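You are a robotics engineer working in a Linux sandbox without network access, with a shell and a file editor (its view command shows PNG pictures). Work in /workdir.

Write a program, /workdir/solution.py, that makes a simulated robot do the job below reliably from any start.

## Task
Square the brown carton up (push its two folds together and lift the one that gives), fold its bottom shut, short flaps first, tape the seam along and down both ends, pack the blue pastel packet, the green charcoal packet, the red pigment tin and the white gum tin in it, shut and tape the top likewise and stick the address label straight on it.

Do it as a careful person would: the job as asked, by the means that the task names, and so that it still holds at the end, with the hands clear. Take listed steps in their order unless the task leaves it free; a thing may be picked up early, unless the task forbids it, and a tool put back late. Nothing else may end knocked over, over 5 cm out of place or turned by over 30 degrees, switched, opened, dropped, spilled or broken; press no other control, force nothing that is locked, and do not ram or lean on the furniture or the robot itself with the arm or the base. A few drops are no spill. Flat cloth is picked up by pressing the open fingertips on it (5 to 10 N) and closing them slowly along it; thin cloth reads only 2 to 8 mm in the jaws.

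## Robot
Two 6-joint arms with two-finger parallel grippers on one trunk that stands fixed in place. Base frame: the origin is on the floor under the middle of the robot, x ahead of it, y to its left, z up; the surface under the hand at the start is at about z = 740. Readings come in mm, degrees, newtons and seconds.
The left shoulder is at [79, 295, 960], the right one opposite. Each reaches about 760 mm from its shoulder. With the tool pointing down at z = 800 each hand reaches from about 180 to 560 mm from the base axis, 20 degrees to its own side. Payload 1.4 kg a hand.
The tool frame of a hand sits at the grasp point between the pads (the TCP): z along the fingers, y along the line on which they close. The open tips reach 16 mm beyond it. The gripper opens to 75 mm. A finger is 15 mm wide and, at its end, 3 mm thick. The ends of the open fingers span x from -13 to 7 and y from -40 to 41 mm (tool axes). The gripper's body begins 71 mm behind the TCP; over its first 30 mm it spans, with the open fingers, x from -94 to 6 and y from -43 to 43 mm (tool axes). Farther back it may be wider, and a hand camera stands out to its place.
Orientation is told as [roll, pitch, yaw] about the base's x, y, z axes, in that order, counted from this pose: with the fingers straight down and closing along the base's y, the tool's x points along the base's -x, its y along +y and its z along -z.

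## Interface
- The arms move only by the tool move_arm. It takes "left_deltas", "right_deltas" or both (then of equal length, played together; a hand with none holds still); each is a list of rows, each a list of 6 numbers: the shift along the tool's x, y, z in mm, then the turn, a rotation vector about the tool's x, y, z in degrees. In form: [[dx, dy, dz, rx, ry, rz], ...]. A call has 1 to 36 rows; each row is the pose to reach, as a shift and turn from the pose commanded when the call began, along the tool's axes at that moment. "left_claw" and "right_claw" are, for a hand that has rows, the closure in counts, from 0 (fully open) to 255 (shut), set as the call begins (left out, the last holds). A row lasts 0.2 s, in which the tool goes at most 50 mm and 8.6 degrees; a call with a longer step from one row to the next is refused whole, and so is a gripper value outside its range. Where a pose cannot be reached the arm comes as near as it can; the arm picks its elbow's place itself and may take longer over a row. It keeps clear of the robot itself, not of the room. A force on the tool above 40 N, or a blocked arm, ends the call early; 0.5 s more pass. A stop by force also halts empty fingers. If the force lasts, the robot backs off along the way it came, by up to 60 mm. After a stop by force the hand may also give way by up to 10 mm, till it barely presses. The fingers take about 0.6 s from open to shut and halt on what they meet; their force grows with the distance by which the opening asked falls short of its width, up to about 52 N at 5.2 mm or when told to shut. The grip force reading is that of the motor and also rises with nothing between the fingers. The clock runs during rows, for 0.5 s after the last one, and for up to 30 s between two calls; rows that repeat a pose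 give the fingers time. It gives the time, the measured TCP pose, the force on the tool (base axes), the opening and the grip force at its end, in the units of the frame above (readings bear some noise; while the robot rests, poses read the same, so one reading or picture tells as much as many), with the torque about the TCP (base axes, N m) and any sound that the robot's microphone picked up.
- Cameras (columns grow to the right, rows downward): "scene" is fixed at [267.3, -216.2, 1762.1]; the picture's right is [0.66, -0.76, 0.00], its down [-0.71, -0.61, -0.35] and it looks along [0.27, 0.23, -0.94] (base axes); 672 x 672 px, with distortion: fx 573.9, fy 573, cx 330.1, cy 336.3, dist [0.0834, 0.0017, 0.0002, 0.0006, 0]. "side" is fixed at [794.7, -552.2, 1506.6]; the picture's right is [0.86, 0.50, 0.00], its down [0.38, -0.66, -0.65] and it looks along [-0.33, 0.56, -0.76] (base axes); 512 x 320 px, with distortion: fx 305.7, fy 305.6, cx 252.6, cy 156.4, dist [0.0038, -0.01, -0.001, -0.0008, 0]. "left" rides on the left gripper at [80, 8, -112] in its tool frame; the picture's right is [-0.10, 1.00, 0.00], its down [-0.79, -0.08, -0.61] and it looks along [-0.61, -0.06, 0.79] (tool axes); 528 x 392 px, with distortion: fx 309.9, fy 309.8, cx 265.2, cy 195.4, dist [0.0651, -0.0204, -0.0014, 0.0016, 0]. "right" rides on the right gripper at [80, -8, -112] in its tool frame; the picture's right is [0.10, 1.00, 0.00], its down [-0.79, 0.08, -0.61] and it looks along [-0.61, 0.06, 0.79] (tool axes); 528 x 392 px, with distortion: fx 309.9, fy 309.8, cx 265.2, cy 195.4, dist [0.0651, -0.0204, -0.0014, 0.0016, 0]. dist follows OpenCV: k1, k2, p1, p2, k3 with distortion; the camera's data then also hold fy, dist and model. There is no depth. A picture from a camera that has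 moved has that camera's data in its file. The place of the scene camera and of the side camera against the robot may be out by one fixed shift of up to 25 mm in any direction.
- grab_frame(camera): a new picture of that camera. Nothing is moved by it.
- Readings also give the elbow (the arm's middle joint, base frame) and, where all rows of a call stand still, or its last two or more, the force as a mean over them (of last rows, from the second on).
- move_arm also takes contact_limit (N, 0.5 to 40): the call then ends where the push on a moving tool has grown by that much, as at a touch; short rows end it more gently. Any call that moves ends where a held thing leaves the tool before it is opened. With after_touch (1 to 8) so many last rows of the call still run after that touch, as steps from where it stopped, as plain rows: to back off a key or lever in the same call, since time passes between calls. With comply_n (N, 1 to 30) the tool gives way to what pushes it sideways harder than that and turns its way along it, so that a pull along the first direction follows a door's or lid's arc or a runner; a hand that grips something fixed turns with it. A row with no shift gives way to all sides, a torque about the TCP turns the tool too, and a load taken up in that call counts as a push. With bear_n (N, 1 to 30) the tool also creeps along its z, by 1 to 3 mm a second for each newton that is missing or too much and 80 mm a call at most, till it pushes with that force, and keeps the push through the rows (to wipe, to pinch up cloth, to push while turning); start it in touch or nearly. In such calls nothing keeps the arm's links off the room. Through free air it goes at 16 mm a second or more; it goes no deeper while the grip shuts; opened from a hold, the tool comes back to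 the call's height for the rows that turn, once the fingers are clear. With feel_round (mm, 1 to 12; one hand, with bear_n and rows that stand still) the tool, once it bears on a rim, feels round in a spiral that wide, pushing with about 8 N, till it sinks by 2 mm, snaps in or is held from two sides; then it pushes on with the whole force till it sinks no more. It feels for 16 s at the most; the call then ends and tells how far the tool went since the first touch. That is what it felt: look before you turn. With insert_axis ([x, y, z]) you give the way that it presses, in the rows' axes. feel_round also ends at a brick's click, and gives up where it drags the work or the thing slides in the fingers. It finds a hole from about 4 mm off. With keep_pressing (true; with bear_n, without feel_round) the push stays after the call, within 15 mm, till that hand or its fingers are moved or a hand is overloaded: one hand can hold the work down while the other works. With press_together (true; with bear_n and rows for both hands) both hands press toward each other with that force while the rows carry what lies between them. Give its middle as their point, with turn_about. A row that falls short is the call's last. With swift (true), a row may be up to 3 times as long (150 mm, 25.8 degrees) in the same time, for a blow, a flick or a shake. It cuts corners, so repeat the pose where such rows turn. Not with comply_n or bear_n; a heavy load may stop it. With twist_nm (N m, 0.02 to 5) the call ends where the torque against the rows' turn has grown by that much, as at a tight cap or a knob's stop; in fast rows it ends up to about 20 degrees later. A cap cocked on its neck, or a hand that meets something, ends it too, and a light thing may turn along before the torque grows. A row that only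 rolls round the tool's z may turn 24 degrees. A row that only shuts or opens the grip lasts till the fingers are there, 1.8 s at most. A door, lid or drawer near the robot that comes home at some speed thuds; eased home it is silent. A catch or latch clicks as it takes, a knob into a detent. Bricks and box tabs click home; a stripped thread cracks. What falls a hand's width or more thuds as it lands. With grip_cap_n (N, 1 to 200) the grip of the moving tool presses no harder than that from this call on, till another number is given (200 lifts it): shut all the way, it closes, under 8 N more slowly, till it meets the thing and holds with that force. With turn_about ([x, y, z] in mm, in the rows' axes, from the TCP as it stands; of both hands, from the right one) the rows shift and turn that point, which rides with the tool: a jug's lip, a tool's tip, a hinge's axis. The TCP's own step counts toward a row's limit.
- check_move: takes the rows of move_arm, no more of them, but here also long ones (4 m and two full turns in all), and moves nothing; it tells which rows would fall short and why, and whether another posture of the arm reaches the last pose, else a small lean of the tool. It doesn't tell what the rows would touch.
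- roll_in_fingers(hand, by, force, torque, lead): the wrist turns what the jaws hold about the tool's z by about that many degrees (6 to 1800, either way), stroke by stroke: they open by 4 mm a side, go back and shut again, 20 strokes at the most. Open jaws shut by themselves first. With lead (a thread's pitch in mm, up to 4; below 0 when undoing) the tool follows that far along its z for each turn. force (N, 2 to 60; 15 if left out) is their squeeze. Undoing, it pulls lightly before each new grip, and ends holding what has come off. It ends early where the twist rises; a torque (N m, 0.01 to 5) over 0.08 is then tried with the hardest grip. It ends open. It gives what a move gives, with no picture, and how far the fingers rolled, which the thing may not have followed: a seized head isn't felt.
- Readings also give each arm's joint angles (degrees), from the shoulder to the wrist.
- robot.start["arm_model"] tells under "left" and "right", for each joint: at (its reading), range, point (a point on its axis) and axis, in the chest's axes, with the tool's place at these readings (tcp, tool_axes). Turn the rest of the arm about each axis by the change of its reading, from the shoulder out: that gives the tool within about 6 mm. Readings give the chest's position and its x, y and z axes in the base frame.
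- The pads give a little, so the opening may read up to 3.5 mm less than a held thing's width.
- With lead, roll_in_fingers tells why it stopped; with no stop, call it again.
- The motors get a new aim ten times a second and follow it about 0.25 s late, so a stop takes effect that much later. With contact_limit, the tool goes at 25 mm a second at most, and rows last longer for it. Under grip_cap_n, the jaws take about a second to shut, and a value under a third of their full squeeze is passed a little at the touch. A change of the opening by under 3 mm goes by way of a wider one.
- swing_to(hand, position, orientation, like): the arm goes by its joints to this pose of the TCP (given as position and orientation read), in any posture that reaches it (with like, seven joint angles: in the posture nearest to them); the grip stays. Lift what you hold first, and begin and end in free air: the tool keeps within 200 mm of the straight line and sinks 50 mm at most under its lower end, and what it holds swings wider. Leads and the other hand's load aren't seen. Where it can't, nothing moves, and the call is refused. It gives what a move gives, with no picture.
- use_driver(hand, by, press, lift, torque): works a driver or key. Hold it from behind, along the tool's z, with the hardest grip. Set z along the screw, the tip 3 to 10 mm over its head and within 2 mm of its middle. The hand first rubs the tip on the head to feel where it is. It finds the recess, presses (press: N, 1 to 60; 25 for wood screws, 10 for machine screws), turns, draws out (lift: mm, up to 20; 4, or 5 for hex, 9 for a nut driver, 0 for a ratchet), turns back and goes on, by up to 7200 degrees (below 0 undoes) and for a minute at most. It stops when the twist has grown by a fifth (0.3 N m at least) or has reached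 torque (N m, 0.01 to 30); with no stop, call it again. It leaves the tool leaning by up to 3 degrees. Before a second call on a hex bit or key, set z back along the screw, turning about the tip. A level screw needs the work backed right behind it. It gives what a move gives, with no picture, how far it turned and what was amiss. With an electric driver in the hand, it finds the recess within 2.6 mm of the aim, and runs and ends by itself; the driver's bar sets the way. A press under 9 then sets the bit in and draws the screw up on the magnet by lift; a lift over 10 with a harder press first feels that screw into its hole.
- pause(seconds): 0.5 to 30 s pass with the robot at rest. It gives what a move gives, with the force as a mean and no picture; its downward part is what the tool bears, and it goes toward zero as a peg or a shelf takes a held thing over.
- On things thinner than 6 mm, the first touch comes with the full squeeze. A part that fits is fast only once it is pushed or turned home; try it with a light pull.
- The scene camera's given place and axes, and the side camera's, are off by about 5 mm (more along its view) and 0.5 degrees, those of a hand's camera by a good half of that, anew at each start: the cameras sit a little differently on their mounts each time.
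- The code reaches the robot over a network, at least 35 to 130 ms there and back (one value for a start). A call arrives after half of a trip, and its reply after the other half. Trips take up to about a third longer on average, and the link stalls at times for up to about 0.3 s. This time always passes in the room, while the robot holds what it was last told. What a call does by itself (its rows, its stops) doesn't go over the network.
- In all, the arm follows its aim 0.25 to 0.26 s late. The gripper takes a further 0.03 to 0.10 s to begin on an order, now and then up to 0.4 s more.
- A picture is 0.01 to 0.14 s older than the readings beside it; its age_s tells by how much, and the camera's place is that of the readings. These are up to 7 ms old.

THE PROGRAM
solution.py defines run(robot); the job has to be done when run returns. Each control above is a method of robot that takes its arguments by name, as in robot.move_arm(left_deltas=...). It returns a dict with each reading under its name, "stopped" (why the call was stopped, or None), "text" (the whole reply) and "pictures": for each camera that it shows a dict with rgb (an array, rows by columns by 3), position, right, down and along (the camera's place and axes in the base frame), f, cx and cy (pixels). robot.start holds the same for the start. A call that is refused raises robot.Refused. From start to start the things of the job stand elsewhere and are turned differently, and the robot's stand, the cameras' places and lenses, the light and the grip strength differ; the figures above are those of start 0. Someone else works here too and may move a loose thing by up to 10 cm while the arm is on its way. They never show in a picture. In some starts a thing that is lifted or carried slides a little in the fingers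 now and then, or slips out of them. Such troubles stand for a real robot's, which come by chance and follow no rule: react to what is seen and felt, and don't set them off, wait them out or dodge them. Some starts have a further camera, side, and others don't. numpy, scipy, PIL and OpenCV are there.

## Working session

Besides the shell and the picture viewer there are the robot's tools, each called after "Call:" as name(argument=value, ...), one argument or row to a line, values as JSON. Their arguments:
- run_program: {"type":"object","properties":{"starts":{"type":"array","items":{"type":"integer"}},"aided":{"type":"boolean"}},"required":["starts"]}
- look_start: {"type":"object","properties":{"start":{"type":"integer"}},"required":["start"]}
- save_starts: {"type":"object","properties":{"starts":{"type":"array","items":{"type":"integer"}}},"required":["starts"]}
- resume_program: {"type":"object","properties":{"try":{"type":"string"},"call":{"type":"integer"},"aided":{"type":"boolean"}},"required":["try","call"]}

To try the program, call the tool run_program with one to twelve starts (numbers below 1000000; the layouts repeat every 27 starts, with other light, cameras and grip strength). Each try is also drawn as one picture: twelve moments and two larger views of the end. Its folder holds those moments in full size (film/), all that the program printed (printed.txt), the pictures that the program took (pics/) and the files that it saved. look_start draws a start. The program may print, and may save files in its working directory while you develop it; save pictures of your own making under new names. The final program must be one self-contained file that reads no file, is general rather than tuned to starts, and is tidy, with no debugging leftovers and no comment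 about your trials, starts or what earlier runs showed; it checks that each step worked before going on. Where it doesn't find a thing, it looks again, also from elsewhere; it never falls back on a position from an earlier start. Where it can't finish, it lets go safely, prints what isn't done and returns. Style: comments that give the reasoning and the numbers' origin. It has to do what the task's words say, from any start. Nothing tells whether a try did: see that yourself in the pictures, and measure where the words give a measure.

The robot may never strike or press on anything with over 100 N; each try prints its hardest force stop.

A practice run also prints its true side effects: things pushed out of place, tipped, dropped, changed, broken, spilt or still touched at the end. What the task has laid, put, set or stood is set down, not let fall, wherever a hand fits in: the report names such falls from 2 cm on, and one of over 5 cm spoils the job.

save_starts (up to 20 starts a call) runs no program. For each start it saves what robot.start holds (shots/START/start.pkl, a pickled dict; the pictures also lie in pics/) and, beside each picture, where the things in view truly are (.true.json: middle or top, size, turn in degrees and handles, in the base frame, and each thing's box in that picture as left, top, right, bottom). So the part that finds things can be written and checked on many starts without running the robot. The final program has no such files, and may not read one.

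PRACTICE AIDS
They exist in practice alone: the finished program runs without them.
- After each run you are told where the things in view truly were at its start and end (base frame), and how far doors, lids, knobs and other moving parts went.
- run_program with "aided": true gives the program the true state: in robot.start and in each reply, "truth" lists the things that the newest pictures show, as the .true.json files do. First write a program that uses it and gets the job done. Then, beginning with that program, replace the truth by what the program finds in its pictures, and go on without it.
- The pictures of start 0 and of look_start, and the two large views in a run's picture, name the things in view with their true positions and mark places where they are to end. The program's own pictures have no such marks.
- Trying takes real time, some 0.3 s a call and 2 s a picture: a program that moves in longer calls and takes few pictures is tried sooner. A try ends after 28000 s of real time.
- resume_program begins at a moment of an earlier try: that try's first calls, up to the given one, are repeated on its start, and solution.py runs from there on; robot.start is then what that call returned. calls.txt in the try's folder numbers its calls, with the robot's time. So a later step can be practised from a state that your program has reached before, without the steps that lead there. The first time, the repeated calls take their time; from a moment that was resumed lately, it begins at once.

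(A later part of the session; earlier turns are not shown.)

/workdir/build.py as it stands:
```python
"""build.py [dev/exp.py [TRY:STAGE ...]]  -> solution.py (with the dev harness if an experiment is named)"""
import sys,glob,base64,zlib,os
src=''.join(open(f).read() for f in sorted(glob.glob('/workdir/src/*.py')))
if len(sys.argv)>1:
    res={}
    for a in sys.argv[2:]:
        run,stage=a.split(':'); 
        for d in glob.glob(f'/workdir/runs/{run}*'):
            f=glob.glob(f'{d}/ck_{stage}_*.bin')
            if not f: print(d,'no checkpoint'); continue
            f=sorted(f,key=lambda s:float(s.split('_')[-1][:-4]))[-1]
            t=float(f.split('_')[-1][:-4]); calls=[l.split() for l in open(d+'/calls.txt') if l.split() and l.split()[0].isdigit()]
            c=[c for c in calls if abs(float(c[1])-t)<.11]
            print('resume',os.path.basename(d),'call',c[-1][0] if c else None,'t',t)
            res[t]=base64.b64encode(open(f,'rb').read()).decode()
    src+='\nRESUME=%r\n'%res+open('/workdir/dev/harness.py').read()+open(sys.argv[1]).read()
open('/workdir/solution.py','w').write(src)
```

```bash
cd /workdir; cat src/40_vision.py; sed -n 30,70p src/65_places.py
```

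```text
# ---------------------------------------------------------------- pictures

def finger_hulls(opening):
    """Convex pieces that cover the hand as its camera sees it (tool axes)."""
    # Distance from the tip, least x and thickness of a finger, read off the pictures.
    cuts = ((0, -6, 2), (26, -32, 7), (64, -75, 25), (90, -94, 27))
    hulls = []
    for s in (-1, 1):
        rings = [[(x, s * (opening / 2 + y), 16 - t) for x in (low, 7) for y in (0, thick)] for t, low, thick in cuts]
        hulls += [vec(*a, *b) for a, b in zip(rings, rings[1:])]
    return hulls + [block(-94, 6, -50, 50, -85, -61).corners]


class View:
    """One picture of a hand camera, with the posture in which it was taken."""

    def __init__(self, picture, arm, q, opening, other_arm):
        self.hand, self.q, self.load = arm.hand, q, arm.load
        self.rgb = np.asarray(picture["rgb"])
        self.focal = vec(picture["f"], picture.get("fy", picture["f"]))
        self.centre = vec(picture["cx"], picture["cy"])
        self.dist = np.asarray(picture.get("dist", np.zeros(5)), float)
        self.size = vec(*self.rgb.shape[1::-1])
        hand_mask = self.hand_mask(opening)
        hidden = cv2.dilate(hand_mask, np.ones((11, 11), np.uint8))
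        if len(arm.held):
            outline = cv2.convexHull(self.project(MOUNT[arm.hand], arm.held[:, :3])[0].astype(np.int32))
            cv2.polylines(cv2.fillConvexPoly(hidden, outline, 1), [outline], True, 1, 24)
        for pixel, depth, radius in zip(*self.project(arm.camera(q), other_arm[0]), other_arm[1]):
            if depth > radius + 5 and np.abs(pixel - self.centre).max() < 480:
                cv2.circle(hidden, tuple(pixel.astype(int).tolist()), int(self.focal[0] * (radius + 5) / depth), 1, -1)
        self.free = hidden == 0
        # The fingers are neutral grey, which gives the camera's colour cast.
        own = self.rgb[cv2.erode(hand_mask, np.ones((25, 25), np.uint8)) > 0].mean(0)
        self.image = cv2.GaussianBlur((self.rgb * own.mean() / own).astype(np.float32), (0, 0), 0.8)
        self.image = np.dstack([self.image, table_brightness(self.image, self.free)])

    def hand_mask(self, opening):
        mask = np.zeros(self.rgb.shape[:2], np.uint8)
        for hull in finger_hulls(opening):
            cv2.fillConvexPoly(mask, cv2.convexHull(self.project(MOUNT[self.hand], hull)[0].astype(np.int32)), 1)
        return mask

    def project(self, camera, points):
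        """Pixels and depths of points."""
        p = (points - camera[0]) @ camera[1]
        depth = p[..., 2]
        x, y = (np.clip(p[..., k] / np.maximum(depth, 1), -1.6, 1.6) for k in (0, 1))
        k1, k2, p1, p2, k3 = self.dist
        r2 = np.minimum(x * x + y * y, 1.5)
        gain = 1 + r2 * (k1 + r2 * (k2 + r2 * k3))
        bent = (x * gain + 2 * p1 * x * y + p2 * (r2 + 2 * x * x), y * gain + 2 * p2 * x * y + p1 * (r2 + 2 * y * y))
        return np.stack(bent, -1) * self.focal + self.centre, depth

    def shows(self, pixels, depth):
        inside = (depth > 30) & (pixels > 3).all(-1) & (pixels < self.size - 4).all(-1)
        i = np.clip(pixels, 0, self.size - 1).astype(int)
        return inside & self.free[i[..., 1], i[..., 0]]

    def sample(self, image, pixels):
        p = pixels.astype(np.float32)
        return cv2.remap(image, p[..., 0], p[..., 1], cv2.INTER_LINEAR, borderMode=cv2.BORDER_REPLICATE)


def ramp(value, zero, one):
    return np.clip((value - zero) / (one - zero), 0, 1)


# Brightness, red against blue, and green against both.  Of the logarithms, shade changes only the first.
OPPONENT = vec([1 / 3, 1 / 3, 1 / 3], [1, 0, -1], [-0.5, 1, -0.5]).T


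def tones(rgb):
    return np.moveaxis(np.log(rgb + 10) @ OPPONENT, -1, 0)


def table_brightness(image, free):
    """How bright the grey table is, or would be, at each pixel; sunlight falls on parts of it."""
    light, warm, green = tones(image[::4, ::4])
    greyness = free[::4, ::4] / (0.005 + (warm + 0.04) ** 2 + green ** 2) + 1e-3
    level = np.median(light[greyness >= np.percentile(greyness, 92)])
    for _ in range(4):
        weight = greyness / (1 + ((light - level) / 0.2) ** 2) ** 2
        level = cv2.GaussianBlur(weight * light, (0, 0), 11) / cv2.GaussianBlur(weight, (0, 0), 11)
    return cv2.resize(level, image.shape[1::-1]).astype(np.float32)


def likeness(colour, pixels):
    """How well pixels (red, green, blue, the table's brightness) suit a colour, from 0 to 1."""
    light, warm, green = tones(pixels[..., :3])
    light = light - pixels[..., 3]
    neutral = ramp(np.abs(warm - 0.05), 0.4, 0.3) * ramp(np.abs(green), 0.16, 0.1)
    return {"brown": ramp(warm, 0.15, 0.35) * ramp(green, -0.25, -0.12),
            "orange": ramp(warm, 0.55, 0.75),
            "red": ramp(warm, 0.3, 0.55) * ramp(green, -0.08, -0.2),
            "green": ramp(green, 0.05, 0.14) * ramp(warm, 0.25, 0.1),
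            "blue": ramp(warm, -0.15, -0.35),
            "grey": ramp(np.abs(warm + 0.02), 0.2, 0.1) * ramp(np.abs(light), 0.5, 0.2),
            "pale": ramp(light, -0.7, -0.35) * neutral,
            "black": ramp(light, -0.3, -0.6) * neutral,
            "white": ramp(light, 0.03, 0.3) * neutral}[colour]


# ---------------------------------------------------------------- fitting a model to the edges in pictures

def edge_points(view, camera, parts, spacing):
    """Points on those edges of the parts that the view should show: part, own place, outward step."""
    found = []
    for k, (shape, pose, _) in enumerate(parts):
        eye = (camera[0] - pose[0]) @ pose[1]
        facing = shape.normals @ eye > shape.offsets
        a, b = shape.corners[shape.edges[:, 0]], shape.corners[shape.edges[:, 1]]
        outline = facing[shape.edges[:, 2]] != facing[shape.edges[:, 3]]
        count = norm(np.cross(unit(a - eye), unit(b - eye))) * view.focal[0] / spacing
        for i in np.flatnonzero(outline & (count > 0.3) & (norm(b - a) > 4)):
            n = int(min(count[i], 40)) + 1
            own = a[i] + np.outer((np.arange(n) + 0.5) / n, b[i] - a[i])
            out = unit(np.cross(b[i] - a[i], a[i] - eye))
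            out *= np.sign(out @ (a[i] - shape.middle))
            found.append(np.c_[np.full(n, k), own, np.tile(out, (n, 1)), np.tile(unit(b[i] - a[i]), (n, 1))])
    found = np.vstack(found or [np.zeros((0, 10))])
    index, own, out, along = found[:, 0].astype(int), found[:, 1:4], found[:, 4:7], found[:, 7:]
    keep = view.shows(*view.project(camera, placed(parts, index, own)))
    # Left out too: edges that are hidden, and those where a part of the same colour carries on flush.
    beside = placed(parts, index, own + 1.5 * out)
    colours = np.array([part.colour for part in parts])[index, None]
    for shape, pose, colour in parts:
        behind = beside + np.where(colours == colour, 3, -3) * unit(beside - camera[0])
        keep &= ~shape.hides((camera[0] - pose[0]) @ pose[1], (behind - pose[0]) @ pose[1])
    return index[keep], own[keep], out[keep], along[keep]


def placed(parts, index, own):
    places, axes = (np.array([part.pose[k] for part in parts]) for k in (0, 1))
    return places[index] + apply(axes[index], own)


def edge_candidates(view, pixels, normals, colours, reach):
    """Offsets along the normals and strengths (0 to 1) of the five best edges near each pixel."""
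    steps = np.arange(-reach - 4, reach + 5.0)
    line = pixels[:, None] + steps[:, None] * normals[:, None]
    tangents = normals[:, None, ::-1] * vec(1, -1)
    samples = np.mean([view.sample(view.image, line + t * tangents) for t in (-3, -1, 1, 3)], 0)
    rgb = samples[..., :3]
    slope = norm((rgb[:, 4:-2] - rgb[:, 2:-4]) @ OPPONENT * vec(1, 1.5, 2))
    here, before, after = slope[:, 1:-1], slope[:, :-2], slope[:, 2:]
    # A step of a tenth of the brightness counts as half an edge; of white things, which glare, half as much.
    faint = np.where(colours == "white", 0.05, 0.1)[:, None] * (rgb[:, 4:-4].mean(-1) + 15)
    strength = (here >= before) * (here > after) * here ** 2 / (here ** 2 + faint ** 2)
    strength *= view.shows(line[:, 4:-4], np.inf)
    for colour in set(colours):
        strength[colours == colour] *= 0.25 + 0.75 * likeness(colour, samples[colours == colour, 1:-7])
    offsets = steps[4:-4] + 0.5 * (before - after) / np.minimum(before - 2 * here + after, -1e-6)
    best = np.argsort(-strength * np.exp(-(steps[4:-4] / reach) ** 2 / 2), 1)[:, :5]
    return np.take_along_axis(offsets, best, 1).clip(-reach, reach), np.take_along_axis(strength, best, 1)


def best_match(J, offsets, strengths, mean, cov, tries):
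    """The change of the unknowns that lays most points on edges.

    Robust least squares with a shrinking tolerance, begun from many draws of the prior.
    """
    information = np.linalg.inv(cov)
    draws = np.random.default_rng(0).standard_normal((tries, len(mean))) @ np.linalg.cholesky(cov).T
    change = np.vstack([0 * mean, mean + draws[1:]])
    spread = np.sqrt(np.median(((J @ cov) * J).sum(1))) if tries > 1 else 3
    products = (J[:, :, None] * J[:, None, :]).reshape(len(J), -1)
    for tolerance in np.geomspace(max(spread / 2, 2), 1.0, 9):
        miss = offsets - (change @ J.T)[..., None]
        votes = strengths / (1 + (miss / (2 * tolerance)) ** 2) ** 2
        pick = votes.argmax(-1)[..., None]
        vote, miss = np.take_along_axis(votes, pick, -1)[..., 0], np.take_along_axis(miss, pick, -1)[..., 0]
        weight = vote / tolerance ** 2
        H = (weight @ products).reshape(len(change), len(mean), -1)
        g = (weight * miss) @ J + apply(H, change)
        change = np.linalg.solve(H + information, (g + information @ mean)[..., None])[..., 0]
    k = np.argmax(vote.sum(1) - 0.5 * (((change - mean) @ information) * (change - mean)).sum(1))
    return change[k], H[k], g[k], vote[k]


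Match = namedtuple("Match", "camera x H g share points")


def match_view(view, model, camera, x, cov):
    """Fit camera pose and model to one picture, given their joint covariance.

    H and g hold what the picture says: a change d from the fitted values costs d H d - 2 g d.
    """
    prior_camera, prior_x, match = camera, x, None
    for tries in (60, 12, 1):
        parts = model(x)
        index, own, out, along = edge_points(view, camera, parts, 7)
        if len(index) < 10:
            return None
        points = placed(parts, index, own)
        pixels = view.project(camera, points)[0]
        tangents = unit(view.project(camera, placed(parts, index, own + 0.1 * along))[0] - pixels)
        normals = tangents[:, ::-1] * vec(1, -1)
        normals *= np.sign(((view.project(camera, placed(parts, index, own + out))[0] - pixels) * normals).sum(1))[:, None]
        moved = [view.project(stepped(camera, step), points)[0] for step in 0.01 * np.eye(6)]
        moved += [view.project(camera, placed(model(x + step), index, own))[0] for step in 0.01 * np.eye(len(x))]
        J = ((np.array(moved) - pixels) * normals).sum(-1).T / 0.01
        spread = np.sqrt(np.percentile(((J @ cov) * J).sum(1), 80))
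        reach = int({60: np.clip(2.5 * spread, 8, 90), 12: np.clip(spread / 2, 6, 16), 1: 5}[tries])
        colours = np.array([part.colour for part in parts])[index]
        mean = np.r_[pose_step(camera, prior_camera), prior_x - x]
        offsets, strengths = edge_candidates(view, pixels, normals, colours, reach)
        change, H, g, vote = best_match(J, offsets, strengths, mean, cov, tries if tries == 60 else 1)
        camera, x = stepped(camera, change[:6]), x + change[6:]
        match = Match(camera, x, H, g - H @ change, vote.mean(), (pixels + (J @ change)[:, None] * normals, vote))
    return match


class Thing:
    """A model at a pose; build(pose, shape) gives its parts, shape being its angles or other variable measures."""

    def __init__(self, build, pose, shape=()):
        self.build, self.pose, self.shape = build, pose, np.array(shape, float)
        self.share = 0.0        # how much of its outline was found on edges when it was fitted
        self.support = 0.0      # the points of its outline that were found, less half of those that were not
        self.faint = False      # whether it has been missed in a picture although it was there

    @property
    def place(self):
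        return self.pose[0]

    @property
    def axes(self):
        return self.pose[1]

    def parts(self):
        return self.build(self.pose, self.shape)

    def changed(self, change):
        return Thing(self.build, (self.place + change[:3], from_rotvec(change[3:6]) @ self.axes), self.shape + change[6:])


# What the arm's error model leaves unexplained at the camera.
JITTER = vec(1, 1, 1, 0.2, 0.2, 0.2)


class Eyes:
    """Fits things to pictures, and with them the errors of both arms."""

    def __init__(self, arms):
        self.arms = arms
        self.cov = np.diag(np.tile(ERROR_SPREAD, 2) ** 2)

    def camera(self, view):
        return self.arms[view.hand].camera(view.q, load=view.load)

    def fit(self, thing, views, spread, learn=False, least=0.4):
        """The thing as the views show it.  spread: how far its shift, turn and shape may be off (0: known)."""
        spread = np.asarray(spread, float)
        free = np.eye(len(spread))[spread > 0]
        n, m = len(ERRORS), len(free)
        prior = np.r_[self.arms["left"].errors, self.arms["right"].errors, np.zeros(m)]
        information = block_diag(np.linalg.inv(self.cov), np.diag(spread[spread > 0] ** -2))
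        jitter = np.diag(np.r_[JITTER, np.zeros(m)] ** 2)

        def model(x):
            return [part for part in thing.changed(x @ free).parts() if part.colour]

        def expected(view, z):
            own = n * HANDS.index(view.hand)
            trials = z[own:own + n] + 0.01 * np.eye(n + 1, n, -1)
            places, axes = self.arms[view.hand].camera(view.q, trials, view.load)
            T = np.zeros((6 + m, len(z)))
            T[:6, own:own + n] = pose_step((places[0], axes[0]), (places[1:], axes[1:])).T / 0.01
            T[6:, 2 * n:] = np.eye(m)
            return (places[0], axes[0]), T

        def solve(matches, z):
            H, g = information.copy(), information @ (prior - z)
            for k, match in matches.items():
                camera, T = expected(views[k], z)
                miss = np.r_[pose_step(match.camera, camera), z[2 * n:] - match.x]
                soften = np.linalg.inv(np.eye(6 + m) + match.H @ jitter)
                H += T.T @ soften @ match.H @ T
                g += T.T @ soften @ (match.g - match.H @ miss)
            cov = np.linalg.inv(H)
            return z + cov @ g, cov

        # Each view is matched with the help of those before it, then again with the help of all the others.
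        # Any of the first few may lead, in case the leading one locks on to something else.
        best = None
        for lead in range(min(3, len(views))):
            matches, z, tried = {}, prior, {}
            for k in [*np.roll(range(len(views)), -lead)] * min(2, len(views)):
                matches.pop(k, None)
                z, cov = solve(matches, z)
                camera, T = expected(views[k], z)
                match = tried[k] = match_view(views[k], model, camera, z[2 * n:], T @ cov @ T.T + jitter)
                if match and match.share > least:
                    matches[k] = match
                    z = solve(matches, z)[0]
            votes = [match.points[1] for match in tried.values() if match]
            share = np.concatenate(votes).mean() if matches else 0.0
            if best is None or share > best[0]:
                best = share, sum(map(len, votes)), solve(matches, z)
            if len(matches) == len(votes) and share > least + 0.2:
                break
        share, count, (z, cov) = best
        found = thing.changed(z[2 * n:] @ free)
        found.share, found.support = share, (share - 1 / 3) * count
        if learn and share > least + 0.15:
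            self.arms["left"].errors, self.arms["right"].errors, self.cov = z[:n], z[n:2 * n], cov[:2 * n, :2 * n]
        return found
FOOTPRINT = block(-124, 124, -89, 89, 0, 1).corners


def squaring_merit(scene, poses):
    """How well the flat carton lies for both hands, and so that the right one can get at its bottom flaps after."""
    (x, y, _), yaw = poses[0].T, heading(poses[1][:, :, 0].T)
    others, arms = scene.parts("carton", *GOODS), scene.body.arms
    model = Thing(lying_carton_parts, (ORIGIN, np.eye(3)), SOUGHT["carton"][0].shape)
    clear = free_plan([corners_of(part) for part in others])(carried(poses, SQUARING_OUTLINE)).min(-1)
    # Leaning outward, a gripper's body comes down low beside the carton.
    hands = np.min([ease(arms[hand], *chained(poses, fold_goal(model, hand, angle, out=out)[:2]), Room(others), touching=True)
                    for hand in HANDS for angle, out in ((0, 17), (0, 0), (85, 0))], 0)
    starts = [[part[0] for part in swing_up(squared(model), model.pose, along, 40)] for along in (-30, 0, 30)]
    lifting = np.max([ease(arms["right"], *chained(poses, start), Room(others)) for start in starts], 0)
    return (np.minimum(clear - 22, 0) / 10 + np.minimum(x - max(430, scene.edges[0] + 75), 0) / 25
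            + hands.clip(min=-6) + lifting.clip(min=-3)
            - ((x - 440) / 70) ** 2 - ((y + 70) / 75) ** 2 - ((yaw + 88) / 14) ** 2)


def choose_places(scene):
    """Where the carton is squared, folded and taped, and where the left hand can reach down into it."""
    spots = on_table(*grid(np.arange(380, 500, 6.0), np.arange(-160, 30, 8.0), np.arange(-100, -69, 3.0)))
    k = np.argmax(squaring_merit(scene, spots))
    scene.squaring_spot = spots[0][k], spots[1][k]
    scene.taping_spots = [choose_taping_spot(scene, lower) for lower in ((0, 0), (90, 90))]
    # Pointing straight down, the left hand reaches 470 mm from its shoulder; its end wall lies 120 mm nearer.
    x = max(390, scene.edges[0] + 92)
    scene.packing_spot, scene.folding_spot = (on_table(x, 300 - np.sqrt(max(0, reach ** 2 - (x - 60) ** 2)), -90)
                                              for reach in (440, 520))


def carton_zones(scene):
    """The parts of the table that the carton is going to pass over."""
    squaring = np.vstack([carried(pose, SQUARING_OUTLINE) for pose in (scene.squaring_spot, scene.things["carton"].pose)])
    spots = scene.folding_spot, scene.packing_spot, *scene.taping_spots
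    working = np.vstack([carried(pose, FOOTPRINT) for pose in spots])
    return [squaring, working] if scene.things["carton"].build is lying_carton_parts else [working]
```

```bash
cd /workdir; cat src/90_packing.py src/92_label.py; python build.py; awk 'length>120' solution.py | wc -l;  awk 'length>130' solution.py | wc -l; which pyflakes flake8 ruff pycodestyle vulture
```

```text
# ---------------------------------------------------------------- packing

def turn_over(scene):
    """Stand the carton on its taped bottom at the packing spot, in two quarter turns."""
    while scene.things["carton"].axes[2, 2] > -0.5:
        slide_to(scene, scene.packing_spot, 40)
        carry_carton(scene, quarter_turn(scene.things["carton"], scene.packing_spot), 10)
        # Should it have toppled on, it lies on its next face, about that face's width further ahead.
        turned = scene.things["carton"]
        ahead = turned.place + 140 * scene.packing_spot[1][:, 1], scene.packing_spot[1]
        scene.carton_doubts.append(Thing(turned.build, quarter_turn(turned, ahead)[-1], turned.shape))
        see_carton(scene, 10, 0, 0)
    carton = scene.things["carton"]
    spot = on_table(*carton.place[:2], heading(carton.axes[:, 0]))
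    scene.things["carton"] = standing(spot, 180 - carton.shape[CORNER], (90, 90), (0, 0))
    scene.turned_over = True


# How far across the carton each of the goods goes, and on what.  The gripper is 86 mm wide and 200 mm long, so it
# only gets down near the middle; the ends have to stay empty anyway, for the short flaps to be creased.
PACKING = {"blue packet": (33, None), "green packet": (-31, None),
           "red tin": (33, "blue packet"), "white tin": (-31, "green packet")}


def packed_pose(scene, name, grasp):
    """The pose of one of the goods in the carton, as the upright hand puts it there."""
    across, under = PACKING[name]
    place = vec(4, across, BOARD - HEIGHT / 2)
    if under:
        place[1:] = np.clip(scene.packed[under][1], across - 5, across + 5), place[2] + extent(under)[2]
    axes = DOWN @ grasp[1].T
    return chained(scene.things["carton"].pose, (place - (foot(name) @ axes.T)[:, 2].min() * Z, axes))


def way_in(arm, place, axes):
    """Goals from over the flaps down to a pose in the carton.  High up, the hand has to lean in order to reach."""
    top, way = TABLE + HEIGHT + FLAP + 55, []
    leans = turn(np.cross(place - shoulder(arm.hand), Z), np.arange(0, 36, 1.5)) @ axes
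    for level in np.linspace(top, place[2] + 45, 4):
        margins = arm.joints(vec(*place[:2], level), leans)[1]
        way.append(Goal(vec(*place[:2], level), leans[np.argmax(np.minimum(margins, 3))]))
    return way


def pack(scene, name):
    """Put one of the goods down in the open carton."""
    body, arm, lean = scene.body, scene.body.arms["left"], grasps(name)[1]
    if name in scene.packed:
        return
    slide_to(scene, scene.packing_spot, 25 if scene.packed else 15)
    park(scene, name)
    grasp = take(scene, "left", name, np.where(lean < 10, -(lean / 5) ** 2, -np.inf))
    body.move({"left": Goal(body.aim("left").place + 35 * Z)})
    body.travel({"left": way_in(arm, *chained(packed_pose(scene, name, grasp), grasp))[0]}, scene.room())
    scene.check_hold("left")
    see_carton(scene, 4, 0, 3, ("left",), from_here=True)
    pose = packed_pose(scene, name, grasp)
    way = way_in(arm, *chained(pose, grasp))
    body.travel({"left": way[0]}, scene.room())
    body.move({"left": way[1]}, step=15)
    body.settle("left")
    body.move({"left": way[2:]}, step=15)
    held = scene.in_hand["left"]
    let_down(scene, "left", pose)
    # It counts as lost until it has been seen in its place.
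    thing, scene.lost["left"] = scene.things.pop(name), (held, pose[0])
    body.move({"left": way[-1]}, step=12)
    body.move({"left": way[-2::-1]}, step=20)
    found = scene.eyes.fit(thing, [scene.picture("left")], np.r_[5, 5, 4, 0, 0, 4 * ("packet" in name)], least=0.25)
    if not found.share:
        raise GiveUp(f"the {name} does not show in the carton")
    scene.packed[name] = carried(inverse(scene.things["carton"].pose), found.place)[0]
    del scene.lost["left"]


# ---------------------------------------------------------------- the label

# Where the fingertips hold the label: 14 mm in from the end that overhangs the feeder by 33 mm.
PINCH = vec(0, -43, 0)
# From there it reaches 100 mm, and droops by about so many degrees more than the fingers slope.
LABEL_REACH, DROOP = 100, 11
# At this slope of the fingers, the gripper's body stays clear of the carton's top.
LAYING_SLOPE = 35
# Its place, as the instruction card shows it: on the near flap, with its length along the seam.
LABEL_ON_CARTON = vec(0, -40, HEIGHT / 2 + BOARD), rz(-90)
# The label is pressed on at these points in turn, from its far end to the held one and from its middle outward.
DABS = vec(*[(x, y, 0) for y in np.linspace(51, -51, 7) for x in (0, 16, 32, -16, -32)])
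LABEL_STRIP = block(-38, 38, 0, 19, -0.7, 0.7)
HANGING = vec(0, 0, 0, 3, 11, 16)


def held_label_parts(pose, shape):
    """The label hanging from its pinched point.  shape: how it has slid and turned in the fingers, and its droop at three places."""
    pose = stepped(pose, vec(*shape[:2], 0, 0, 0, shape[2]))
    edge, parts = carried(pose, vec(0, -57, 0) - PINCH), []
    for droop in np.interp(range(6), [0, 1, 2, 5], [0, *shape[3:]]):
        parts.append(Part(LABEL_STRIP, (edge.ravel(), pose[1] @ about(0, -droop)), "pale"))
        edge = edge + 19 * parts[-1].pose[1][:, 1]
    return parts


def laying_way(spot, chord):
    """The pose of the label's pinched point as it swings down about the far end, which touches first and sticks."""
    return chained(spot, (57 * Y + about(0, -chord) @ (-LABEL_REACH * Y), about(0, -LAYING_SLOPE)))


def choose_pinch(scene):
    """The fingers' axes on the label, and the slope at which they take it; the less it is bent and skewed the better."""
    skew, flip, slope = grid(np.arange(-30, 31, 10), [0, 180], np.arange(5, 46, 5))
    grips, label = rz(skew) @ axes_from(Y, X) @ rz(flip), scene.things["label"]
    scores = [ease(scene.body.arms["left"], carried(label.pose, PINCH - back * Y), label.axes @ about(0, -slope) @ grips,
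                   scene.room("label", "carton"), 30) for back in (0, 45)]
    k = best_of(np.min(scores, 0) - slope / 20 - np.abs(skew) / 30, "take the label")
    return grips[k], slope[k]


def labelling_spot(scene, grip, pinching):
    """The nearest spot at which the carton is clear of the left hand at the feeder, and suits it for laying the label."""
    arm, carton, others = scene.body.arms["left"], scene.things["carton"], scene.parts("carton")
    here = *carton.place[:2], heading(carton.axes[:, 0])
    x, y, yaw = (np.r_[now, values] for now, values in
                 zip(here, grid(np.arange(360, 540, 15.0), np.arange(-290, 0, 15.0), np.arange(-90, -29, 10.0))))
    spots, (centres, radii) = on_table(x, y, yaw), arm.balls(arm.joints(*pinching)[0], 30)
    poses, outline = standing(spots, 90, (90, 90), (90, 90)).pose, carried(spots, FOOTPRINT)
    beyond = np.abs(carried(inverse(poses), centres.reshape(-1, 3))) - (vec(LENGTH, WIDTH, HEIGHT) / 2 + BOARD)
    from_hand = (norm(beyond.clip(min=0)) - np.tile(radii, len(centres))).min(-1)
    # On its way there it keeps clear of the other things, and the fingertips need room at its ends.
    gap, now = free_plan([corners_of(part) for part in others]), outline[0]
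    from_things = np.min([gap(now + share * (outline - now)).min(-1) for share in (0.3, 0.6, 1)], 0)
    reach = norm((carried(spots, LENGTH / 2 * X)[:, 0] - shoulder("right"))[:, :2])
    spare = np.min([from_hand - 25, from_things - min(30, from_things[0]), outline[..., 0].min(-1) - scene.edges[0] + 30,
                    545 - reach], 0)
    laying = [ease(arm, place, axes @ grip, Room(others)) for place, axes in
              (laying_way(chained(poses, LABEL_ON_CARTON), chord) for chord in (0, 60))]
    merit = np.min(laying, 0) + np.minimum(spare, 0) / 5 - norm(outline - now).max(-1) / 300
    while True:
        k, = best_of(merit, "label the carton")
        with suppress(GiveUp):
            if k == 0 or carrying_ways(scene, sliding_poses(carton, (spots[0][k], spots[1][k]))):
                return spots[0][k], spots[1][k]
        merit[norm(outline - outline[k]).max(-1) < 25] = -np.inf


def take_label(scene):
    """Peel the label off the feeder, one finger over it and one under it."""
    body, (grip, slope) = scene.body, choose_pinch(scene)

    def at(back=0, up=0):
        return Goal(*chained(scene.things["label"].pose, (PINCH + vec(0, -back, up), about(0, -slope) @ grip)))

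    slide_to(scene, labelling_spot(scene, grip, poses_between(at(45), at(), 3)), 15)
    scene.step_aside("right")
    scene.things["label"] = Thing(near_label_parts, scene.things["label"].pose)
    scene.look("left", outline_of(scene.things["label"]), distances=(190, 330))
    unmoved = scene.confirm("label", "left")
    scene.things["feeder"] = Thing(feeder_parts, chained(scene.things["label"].pose, inverse(LABEL_ON_FEEDER)))
    if not unmoved:
        raise GiveUp("the label was no longer in its place")
    body.travel({"left": at(45)}, scene.room(), {"left": 30})
    body.settle("left")
    body.move({"left": at()}, step=10)
    body.settle("left")
    body.grip("left", 0, rows=5, grip_cap_n=200)
    body.move({"left": [at(0, 6), at(10, 20), at(30, 45), at(55, 75)]}, step=7)
    scene.in_hand["left"] = Held("label", scene.things.pop("label"), (ORIGIN, grip), 0)
    outline = outline_of(Thing(held_label_parts, (ORIGIN, np.eye(3)), HANGING))
    body.arms["left"].held = np.c_[outline @ grip + TIP, np.full(len(outline), 4)]


def label_in_fingers(scene, grip):
    """The grasp that the left hand truly has on the label, as the right camera shows it."""
    tips, views = scene.body.pose("left"), []
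    label = Thing(held_label_parts, (tips[0], tips[1] @ grip.T), HANGING)
    # The more views there are, the less it matters that one of them does not agree.
    for enough in (None, 0.55, 0.48, 0.4, 0.25):
        views.append(scene.look("right", outline_of(label)[::5], distances=(220, 360), unlike=views))
        if enough:
            found = scene.eyes.fit(label, views, np.r_[0, 0, 2, 3, 3, 0, 5, 5, 6, 3, 3, 3])
            if found.share > enough:
                return chained(inverse(stepped((ORIGIN, np.eye(3)), vec(*found.shape[:2], 0, 0, 0, found.shape[2]))),
                               (ORIGIN, grip))
    scene.body.arms["left"].empty()
    scene.things["label"] = scene.in_hand.pop("left").thing
    raise GiveUp("the label was not seen in the fingers")


def dabbing_axes(scene, spot, holding):
    """How the shut right fingers stand to press all over the label, clear of the left hand at the goal where it holds that."""
    left, right = scene.body.arms.values()
    holder, (axes, liking) = left.balls(left.joints(*holding[:2])[0]), cone(-Z, 50, 4000)
    score = liking + np.min([ease(right, place, axes, scene.room(), touching=True)
                             for place in carried(spot, DABS[[2, 4, -3, -1]])], 0)
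    able = np.isfinite(score)
    gaps = np.min([ball_gap(right.balls(right.joints(place, axes[able])[0], 0), holder) for place in carried(spot, DABS[15:20])], 0)
    score[able] += np.where(gaps > 8, np.minimum(gaps / 12, 2), -np.inf)
    return axes[best_of(score, "press the label on")]


def dab(body, spot, points):
    """Press with the right fingertips on each of the label's points in turn, and stay on the last."""
    for place in carried(spot, points):
        # The push is built up only once the tips are down, since the packed carton hardly gives.
        with suppress(GiveUp):
            body.move({"right": [Goal(body.aim("right").place + 9 * Z), Goal(place + 9 * Z), Goal(place + Z),
                                 Goal(place, None, -3 * Z), Goal(place, None, -6 * Z)]}, rows=2)


def lay_label(scene):
    """Lay the label on the carton with the left hand, and let it go once the right one has pressed half of it on."""
    body, left = scene.body, scene.body.arms["left"]
    if "left" not in scene.in_hand:
        take_label(scene)
    grip, chords = scene.in_hand["left"].grasp[1], np.linspace(LAYING_SLOPE + DROOP + 4, 4, 6)
    place, axes = laying_way(chained(scene.things["carton"].pose, LABEL_ON_CARTON), chords[0])
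    body.travel({"left": Goal(place + 35 * Z, axes @ grip)}, scene.room())
    body.settle("left")
    grasp = label_in_fingers(scene, grip)
    spot = chained(see_carton(scene, 4, 0, 0, ("right", "right"), from_here=True).pose, LABEL_ON_CARTON)
    first, *way = (Goal(*chained(laying_way(spot, chord), grasp)) for chord in chords)
    body.grip("right", 0)
    body.move({"left": first._replace(place=first.place + 8 * Z)}, step=8)
    body.settle("left", within=1)
    left.held = NOTHING
    axes = dabbing_axes(scene, spot, way[-1])
    body.move({"left": [first, *way]}, step=6)
    body.travel({"right": Goal(carried(spot, DABS[0])[0] + 30 * Z, axes)}, scene.room())
    body.settle("right")
    dab(body, spot, DABS[[*range(20), 15]])
    # The glue clings to the lower finger, which is drawn out from under the label while the right hand holds that down.
    with suppress(GiveUp):
        body.move({"left": Goal(way[-1].place + 4 * Z)}, {"left": 9}, rows=3)
        body.move({"left": [Goal(way[-1].place - back * spot[1][:, 1] + up * Z) for back, up in ((22, 5), (50, 25))]}, step=4)
        body.move({"right": Goal(body.aim("right").place + 30 * Z)}, step=10)
    scene.things[scene.in_hand.pop("left").name], scene.dabbing = Thing(near_label_parts, spot), axes


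def press_label(scene):
    """Press the rest of the label on, and see that it lies straight."""
    body, label, views = scene.body, scene.things["label"], []
    body.travel({"left": ASIDE, "right": Goal(carried(label.pose, DABS[20])[0] + 30 * Z, scene.dabbing)}, scene.room())
    body.settle("right")
    dab(body, label.pose, DABS[20:])
    body.move({"right": Goal(body.aim("right").place + 40 * Z)}, step=10)
    body.grip("right", 75)
    for _ in range(2):
        views.append(scene.look("right", outline_of(label), distances=(220, 360), unlike=views))
    found = scene.eyes.fit(label, views, sliding(label, 6, 4))
    if found.share < 0.5 or abs(wrap(heading(found.axes[:, 0]) - heading(label.axes[:, 0]))) > 8:
        raise GiveUp("the label was not seen lying straight on the carton")
55
7which: no pyflakes in (/usr/local/sbin:/usr/local/bin:/usr/sbin:/usr/bin:/sbin:/bin)
which: no flake8 in (/usr/local/sbin:/usr/local/bin:/usr/sbin:/usr/bin:/sbin:/bin)
which: no ruff in (/usr/local/sbin:/usr/local/bin:/usr/sbin:/usr/bin:/sbin:/bin)
which: no pycodestyle in (/usr/local/sbin:/usr/local/bin:/usr/sbin:/usr/bin:/sbin:/bin)
which: no vulture in (/usr/local/sbin:/usr/local/bin:/usr/sbin:/usr/bin:/sbin:/bin)
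```

```bash
cd /workdir; ls; wc -l src/*.py solution.py; cat build.py; awk 'length>120{print FILENAME":"FNR": "length}' src/*.py | head -80
```

```text
build.py
dev
lg.sh
lg2.sh
mk.py
mk.sh
mont.py
pics
pt.sh
runs
shots
showlog.py
solution.py
src
src_bak_0310
src_bak_0800
src_bak_0950
src_bak_1135
start0
tab.py
v
    12 src/00_head.py
    96 src/10_geometry.py
   161 src/20_arm.py
    42 src/30_shapes.py
    77 src/35_things.py
   310 src/40_vision.py
    70 src/45_finding.py
   383 src/50_motion.py
    67 src/55_choosing.py
   231 src/60_scene.py
    66 src/65_places.py
   240 src/70_goods.py
   184 src/75_opening.py
   209 src/80_folding.py
   143 src/85_gun.py
   194 src/87_taping.py
    75 src/90_packing.py
   176 src/92_label.py
   162 src/95_run.py
  2898 solution.py
  5796 total
"""build.py [dev/exp.py [TRY:STAGE ...]]  -> solution.py (with the dev harness if an experiment is named)"""
import sys,glob,base64,zlib,os
src=''.join(open(f).read() for f in sorted(glob.glob('/workdir/src/*.py')))
if len(sys.argv)>1:
    res={}
    for a in sys.argv[2:]:
        run,stage=a.split(':'); 
        for d in glob.glob(f'/workdir/runs/{run}*'):
            f=glob.glob(f'{d}/ck_{stage}_*.bin')
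            if not f: print(d,'no checkpoint'); continue
            f=sorted(f,key=lambda s:float(s.split('_')[-1][:-4]))[-1]
            t=float(f.split('_')[-1][:-4]); calls=[l.split() for l in open(d+'/calls.txt') if l.split() and l.split()[0].isdigit()]
            c=[c for c in calls if abs(float(c[1])-t)<.11]
            print('resume',os.path.basename(d),'call',c[-1][0] if c else None,'t',t)
            res[t]=base64.b64encode(open(f,'rb').read()).decode()
    src+='\nRESUME=%r\n'%res+open('/workdir/dev/harness.py').read()+open(sys.argv[1]).read()
open('/workdir/solution.py','w').write(src)
src/35_things.py:49: 121
src/35_things.py:60: 125
src/35_things.py:68: 122
src/40_vision.py:201: 123
src/40_vision.py:237: 122
src/50_motion.py:208: 123
src/50_motion.py:217: 122
src/50_motion.py:251: 123
src/55_choosing.py:8: 125
src/55_choosing.py:12: 122
src/60_scene.py:31: 122
src/60_scene.py:41: 136
src/60_scene.py:83: 128
src/60_scene.py:128: 122
src/60_scene.py:129: 123
src/60_scene.py:158: 121
src/60_scene.py:182: 121
src/60_scene.py:206: 124
src/60_scene.py:210: 126
src/60_scene.py:222: 122
src/65_places.py:40: 126
src/65_places.py:63: 122
src/70_goods.py:163: 131
src/70_goods.py:230: 123
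src/75_opening.py:32: 122
src/75_opening.py:61: 122
src/75_opening.py:82: 126
src/75_opening.py:114: 121
src/80_folding.py:27: 125
src/80_folding.py:37: 125
src/80_folding.py:52: 123
src/80_folding.py:83: 124
src/80_folding.py:85: 121
src/80_folding.py:113: 122
src/80_folding.py:119: 126
src/80_folding.py:130: 135
src/80_folding.py:147: 132
src/80_folding.py:159: 124
src/85_gun.py:34: 124
src/85_gun.py:77: 121
src/85_gun.py:111: 132
src/87_taping.py:56: 125
src/87_taping.py:157: 121
src/87_taping.py:173: 124
src/87_taping.py:187: 121
src/92_label.py:20: 133
src/92_label.py:35: 121
src/92_label.py:38: 121
src/92_label.py:45: 122
src/92_label.py:58: 121
src/92_label.py:115: 127
src/92_label.py:121: 132
src/92_label.py:159: 126
src/95_run.py:18: 124
src/95_run.py:145: 124
```

```bash
cd /workdir; cp -r src src_bak_1245; cat src/00_head.py; awk 'length>120{print FILENAME":"FNR":"$0}' src/*.py
```

```text
"""Make up, pack, tape and label a carton with two soft arms and their hand cameras."""
import re
from collections import namedtuple
from contextlib import suppress
from copy import copy
from itertools import product

import cv2
import numpy as np
from scipy.linalg import block_diag
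from scipy.spatial.distance import cdist
from scipy.spatial.transform import Rotation
src/35_things.py:49:         "red tin": rigid((drum(0, 0, 24, 0, 42), None), (drum(0, 0, 23, 0, 29), "red"), (drum(0, 0, 24, 29, 41), "red"),
src/35_things.py:60:                            (Prism([(-53, 60), (-10.5, -6.5), (-5, -11.5), (3, -12), (10, -7), (12, 2)], -24, 24), "orange"))
src/35_things.py:68:# The instruction card, from the middle of its lower edge: a strip along that edge, its face, and with room for its stand.
src/40_vision.py:201:        normals *= np.sign(((view.project(camera, placed(parts, index, own + out))[0] - pixels) * normals).sum(1))[:, None]
src/40_vision.py:237:        return Thing(self.build, (self.place + change[:3], from_rotvec(change[3:6]) @ self.axes), self.shape + change[6:])
src/50_motion.py:208:            splits = np.maximum(splits, np.ceil(np.maximum(norm(steps[:, :3]) / ROW_SHIFT, norm(steps[:, 3:]) / ROW_TURN)))
src/50_motion.py:217:                options[hand + "_deltas"] = pose_step(nominal_chain(hand, drive.sent), nominal_chain(hand, rows)).tolist()
src/50_motion.py:251:        padded = {hand: [np.pad(rows, ((0, n - len(rows)), (0, 0)), "edge") for rows in way] for hand, way in ways.items()}
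src/55_choosing.py:8:    return axes_from(direction, vec(1, 2, 3)) @ rz(360 * round_it) @ about(0, spread * share ** 0.5) @ rz(360 * roll), -share
src/55_choosing.py:12:    """The orientations of a cone, rolled so that both open fingertips touch a face; those side by side are liked best."""
src/60_scene.py:31:          **{name: (resting(build), np.arange(0, 180, 10) if "packet" in name else [0]) for name, build in GOODS.items()}}
src/60_scene.py:41:    return [Thing(tin.build, (tin.place + radius * Z - middle * axes[:, 2], axes)) for axes in rz(np.arange(0, 360, 30)) @ about(1, 90)]
src/60_scene.py:83:        return View(reply["pictures"][hand], body.arms[hand], body.q(hand), body.opening(hand), bare.balls(body.q(other(hand))))
src/60_scene.py:128:        # The pads give, so the opening reads up to 3.5 mm less than the width.  A stop can leave empty jaws at any width.
src/60_scene.py:129:        return -7 < self.body.opening(hand) - self.in_hand[hand].width < 4 and self.body.reply[hand + "_gripper_force"] > 4
src/60_scene.py:158:                lying = [self.eyes.fit(tin, views[-3:], sliding(tin, 7, 12)) for tin in toppled(guess) if len(views) > 1]
src/60_scene.py:182:        found = self.eyes.fit(old, views, sliding(old, 5, 0 if "tin" in name and upright(old) else 4), least=0.8 * least)
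src/60_scene.py:206:    """The instruction card, which is only an obstacle.  Sunlight can look as white, so the back right alone is searched."""
src/60_scene.py:210:        fits = [scene.eyes.fit(Thing(card_face_parts, foot.pose), views, sliding(foot, 20, 3), least=0.3) for foot, _ in feet]
src/60_scene.py:222:    scene.hunt("carton", views, [("left", CARTON_AREA), ("right", CARTON_AREA)], UNKNOWN_ROOM, learn=True, spread=(20, 5))
src/65_places.py:40:    hands = np.min([ease(arms[hand], *chained(poses, fold_goal(model, hand, angle, out=out)[:2]), Room(others), touching=True)
src/65_places.py:63:    squaring = np.vstack([carried(pose, SQUARING_OUTLINE) for pose in (scene.squaring_spot, scene.things["carton"].pose)])
src/70_goods.py:163:    return np.min([(from_things - 16) / 20, (from_zones - 18) / 20, (beside - 20) / 20, (470 - reach) / 30, (reach - 250) / 30], 0)
src/70_goods.py:230:        apart = {good: norm(scene.things[good].place - scene.things[name].place) for good in GOODS if good in scene.things}
src/75_opening.py:32:            # Little shows of a flap that is folded in, so it takes more than a few points to overrule the expected state.
src/75_opening.py:61:            nearby = candidates(scene.eyes, views, guess, yaws, scene.edges, scene.parts("carton"), 1 if count < 2 else 4)
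src/75_opening.py:82:        along, height = np.interp(angle, [108, 120, 135], [-123, -193, -263]), np.interp(angle, [108, 120, 135], [3, 63, 133])
src/75_opening.py:114:    scene.carton_doubts = [scene.things["carton"].changed(np.r_[share * SLIDE * u, 0, 0, 0, corner - start, np.zeros(8)])
src/80_folding.py:27:    centre = (np.average([middle for _, middle in volumes], 0, [volume for volume, _ in volumes]) - thing.place) @ thing.axes
src/80_folding.py:37:            worst[able] = np.minimum(worst[able], ease(scene.body.arms[hand], places[k] + SIDE[hand] * gap * frames[k][:, 0],
src/80_folding.py:52:        return {hand: Goal(ways[hand][k][0] - gap * inward[hand], ways[hand][k][1], push * inward[hand]) for hand in HANDS}
src/80_folding.py:83:    """Poses in which the carton is lifted just clear of the table, rolled away from the robot, and set down at the spot."""
src/80_folding.py:85:    # It is held still till it has stopped swinging, and then rolled down forward on its edge, which would jam if pushed.
src/80_folding.py:113:    """The best orientations for a hand to come down inside a long flap and bend it outward, their ease, and the goals."""
src/80_folding.py:119:        able, room = np.isfinite(score), Room(scene.parts("carton") + folded(thing, LONG, angle - 4 - 5 * bool(push)).parts())
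src/80_folding.py:130:        balls = [arm.balls(arm.joints(goals[1].place, axes)[0], 0) for arm, (axes, _, goals) in zip(body.arms.values(), (left, right))]
src/80_folding.py:147:    return Creasing(creasing.flaps, still, still - 16, still + 55, still + 45, creasing.pushes * cs(creasing.angles)[0].clip(min=0))
src/80_folding.py:159:    cones = [cone(cs(lean)[1] * inward - cs(lean)[0] * Z, spread) for lean, spread in zip(creasing.leans, creasing.spreads)]
src/85_gun.py:34:    return np.min([ease(scene.body.arms["right"], places + up * Z, axes, scene.room("gun"), GUN_JAWS) for up in (0, 70)], 0)
src/85_gun.py:77:    return np.array([gun_ease(scene, poses, grasp) + gun_ease(scene, listed(start), grasp) for grasp in SHIFTING_GRASPS])
src/85_gun.py:111:    shift_gun(scene, poses, merit + shifting_ease(scene, scene.gun_home or scene.things["gun"].pose, poses).max(0).clip(min=-9) / 4)
src/87_taping.py:56:    postures = np.array([right.joints(*roller_goal(pose, key, grasp)[:2])[0] for key in (FIRST_HALF[-1], *SECOND_HALF, CUT)])
src/87_taping.py:157:    # The tape rips as it comes off the roll, and snaps as it parts.  On the last stretch it is far enough down to do so.
src/87_taping.py:173:    """Whether tape lies along that hand's half of the seam and down its end: it is more orange than the board beside it."""
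src/87_taping.py:187:        stands_out = np.array([warm[:, k - 1:k + 2].min(1) - (warm[:, k - 4] + warm[:, k + 4]) / 2 for k in range(4, 9)])
src/92_label.py:20:    """The label hanging from its pinched point.  shape: how it has slid and turned in the fingers, and its droop at three places."""
src/92_label.py:35:    """The fingers' axes on the label, and the slope at which they take it; the less it is bent and skewed the better."""
src/92_label.py:38:    scores = [ease(scene.body.arms["left"], carried(label.pose, PINCH - back * Y), label.axes @ about(0, -slope) @ grips,
src/92_label.py:45:    """The nearest spot at which the carton is clear of the left hand at the feeder, and suits it for laying the label."""
src/92_label.py:58:    spare = np.min([from_hand - 25, from_things - min(30, from_things[0]), outline[..., 0].min(-1) - scene.edges[0] + 30,
src/92_label.py:115:    """How the shut right fingers stand to press all over the label, clear of the left hand at the goal where it holds that."""
src/92_label.py:121:    gaps = np.min([ball_gap(right.balls(right.joints(place, axes[able])[0], 0), holder) for place in carried(spot, DABS[15:20])], 0)
src/92_label.py:159:        body.move({"left": [Goal(way[-1].place - back * spot[1][:, 1] + up * Z) for back, up in ((22, 5), (50, 25))]}, step=4)
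src/95_run.py:18:        body.play({hand: (between(body.q(hand), body.q(hand) - vec(0, 16, -4, 0, 0, 0), 8).clip(*RANGE.T), np.zeros((8, 3)))
src/95_run.py:145:       ("fold the long bottom flaps", fold_long_flaps), ("tape the bottom", tape_shut), ("turn the carton over", turn_over),
```

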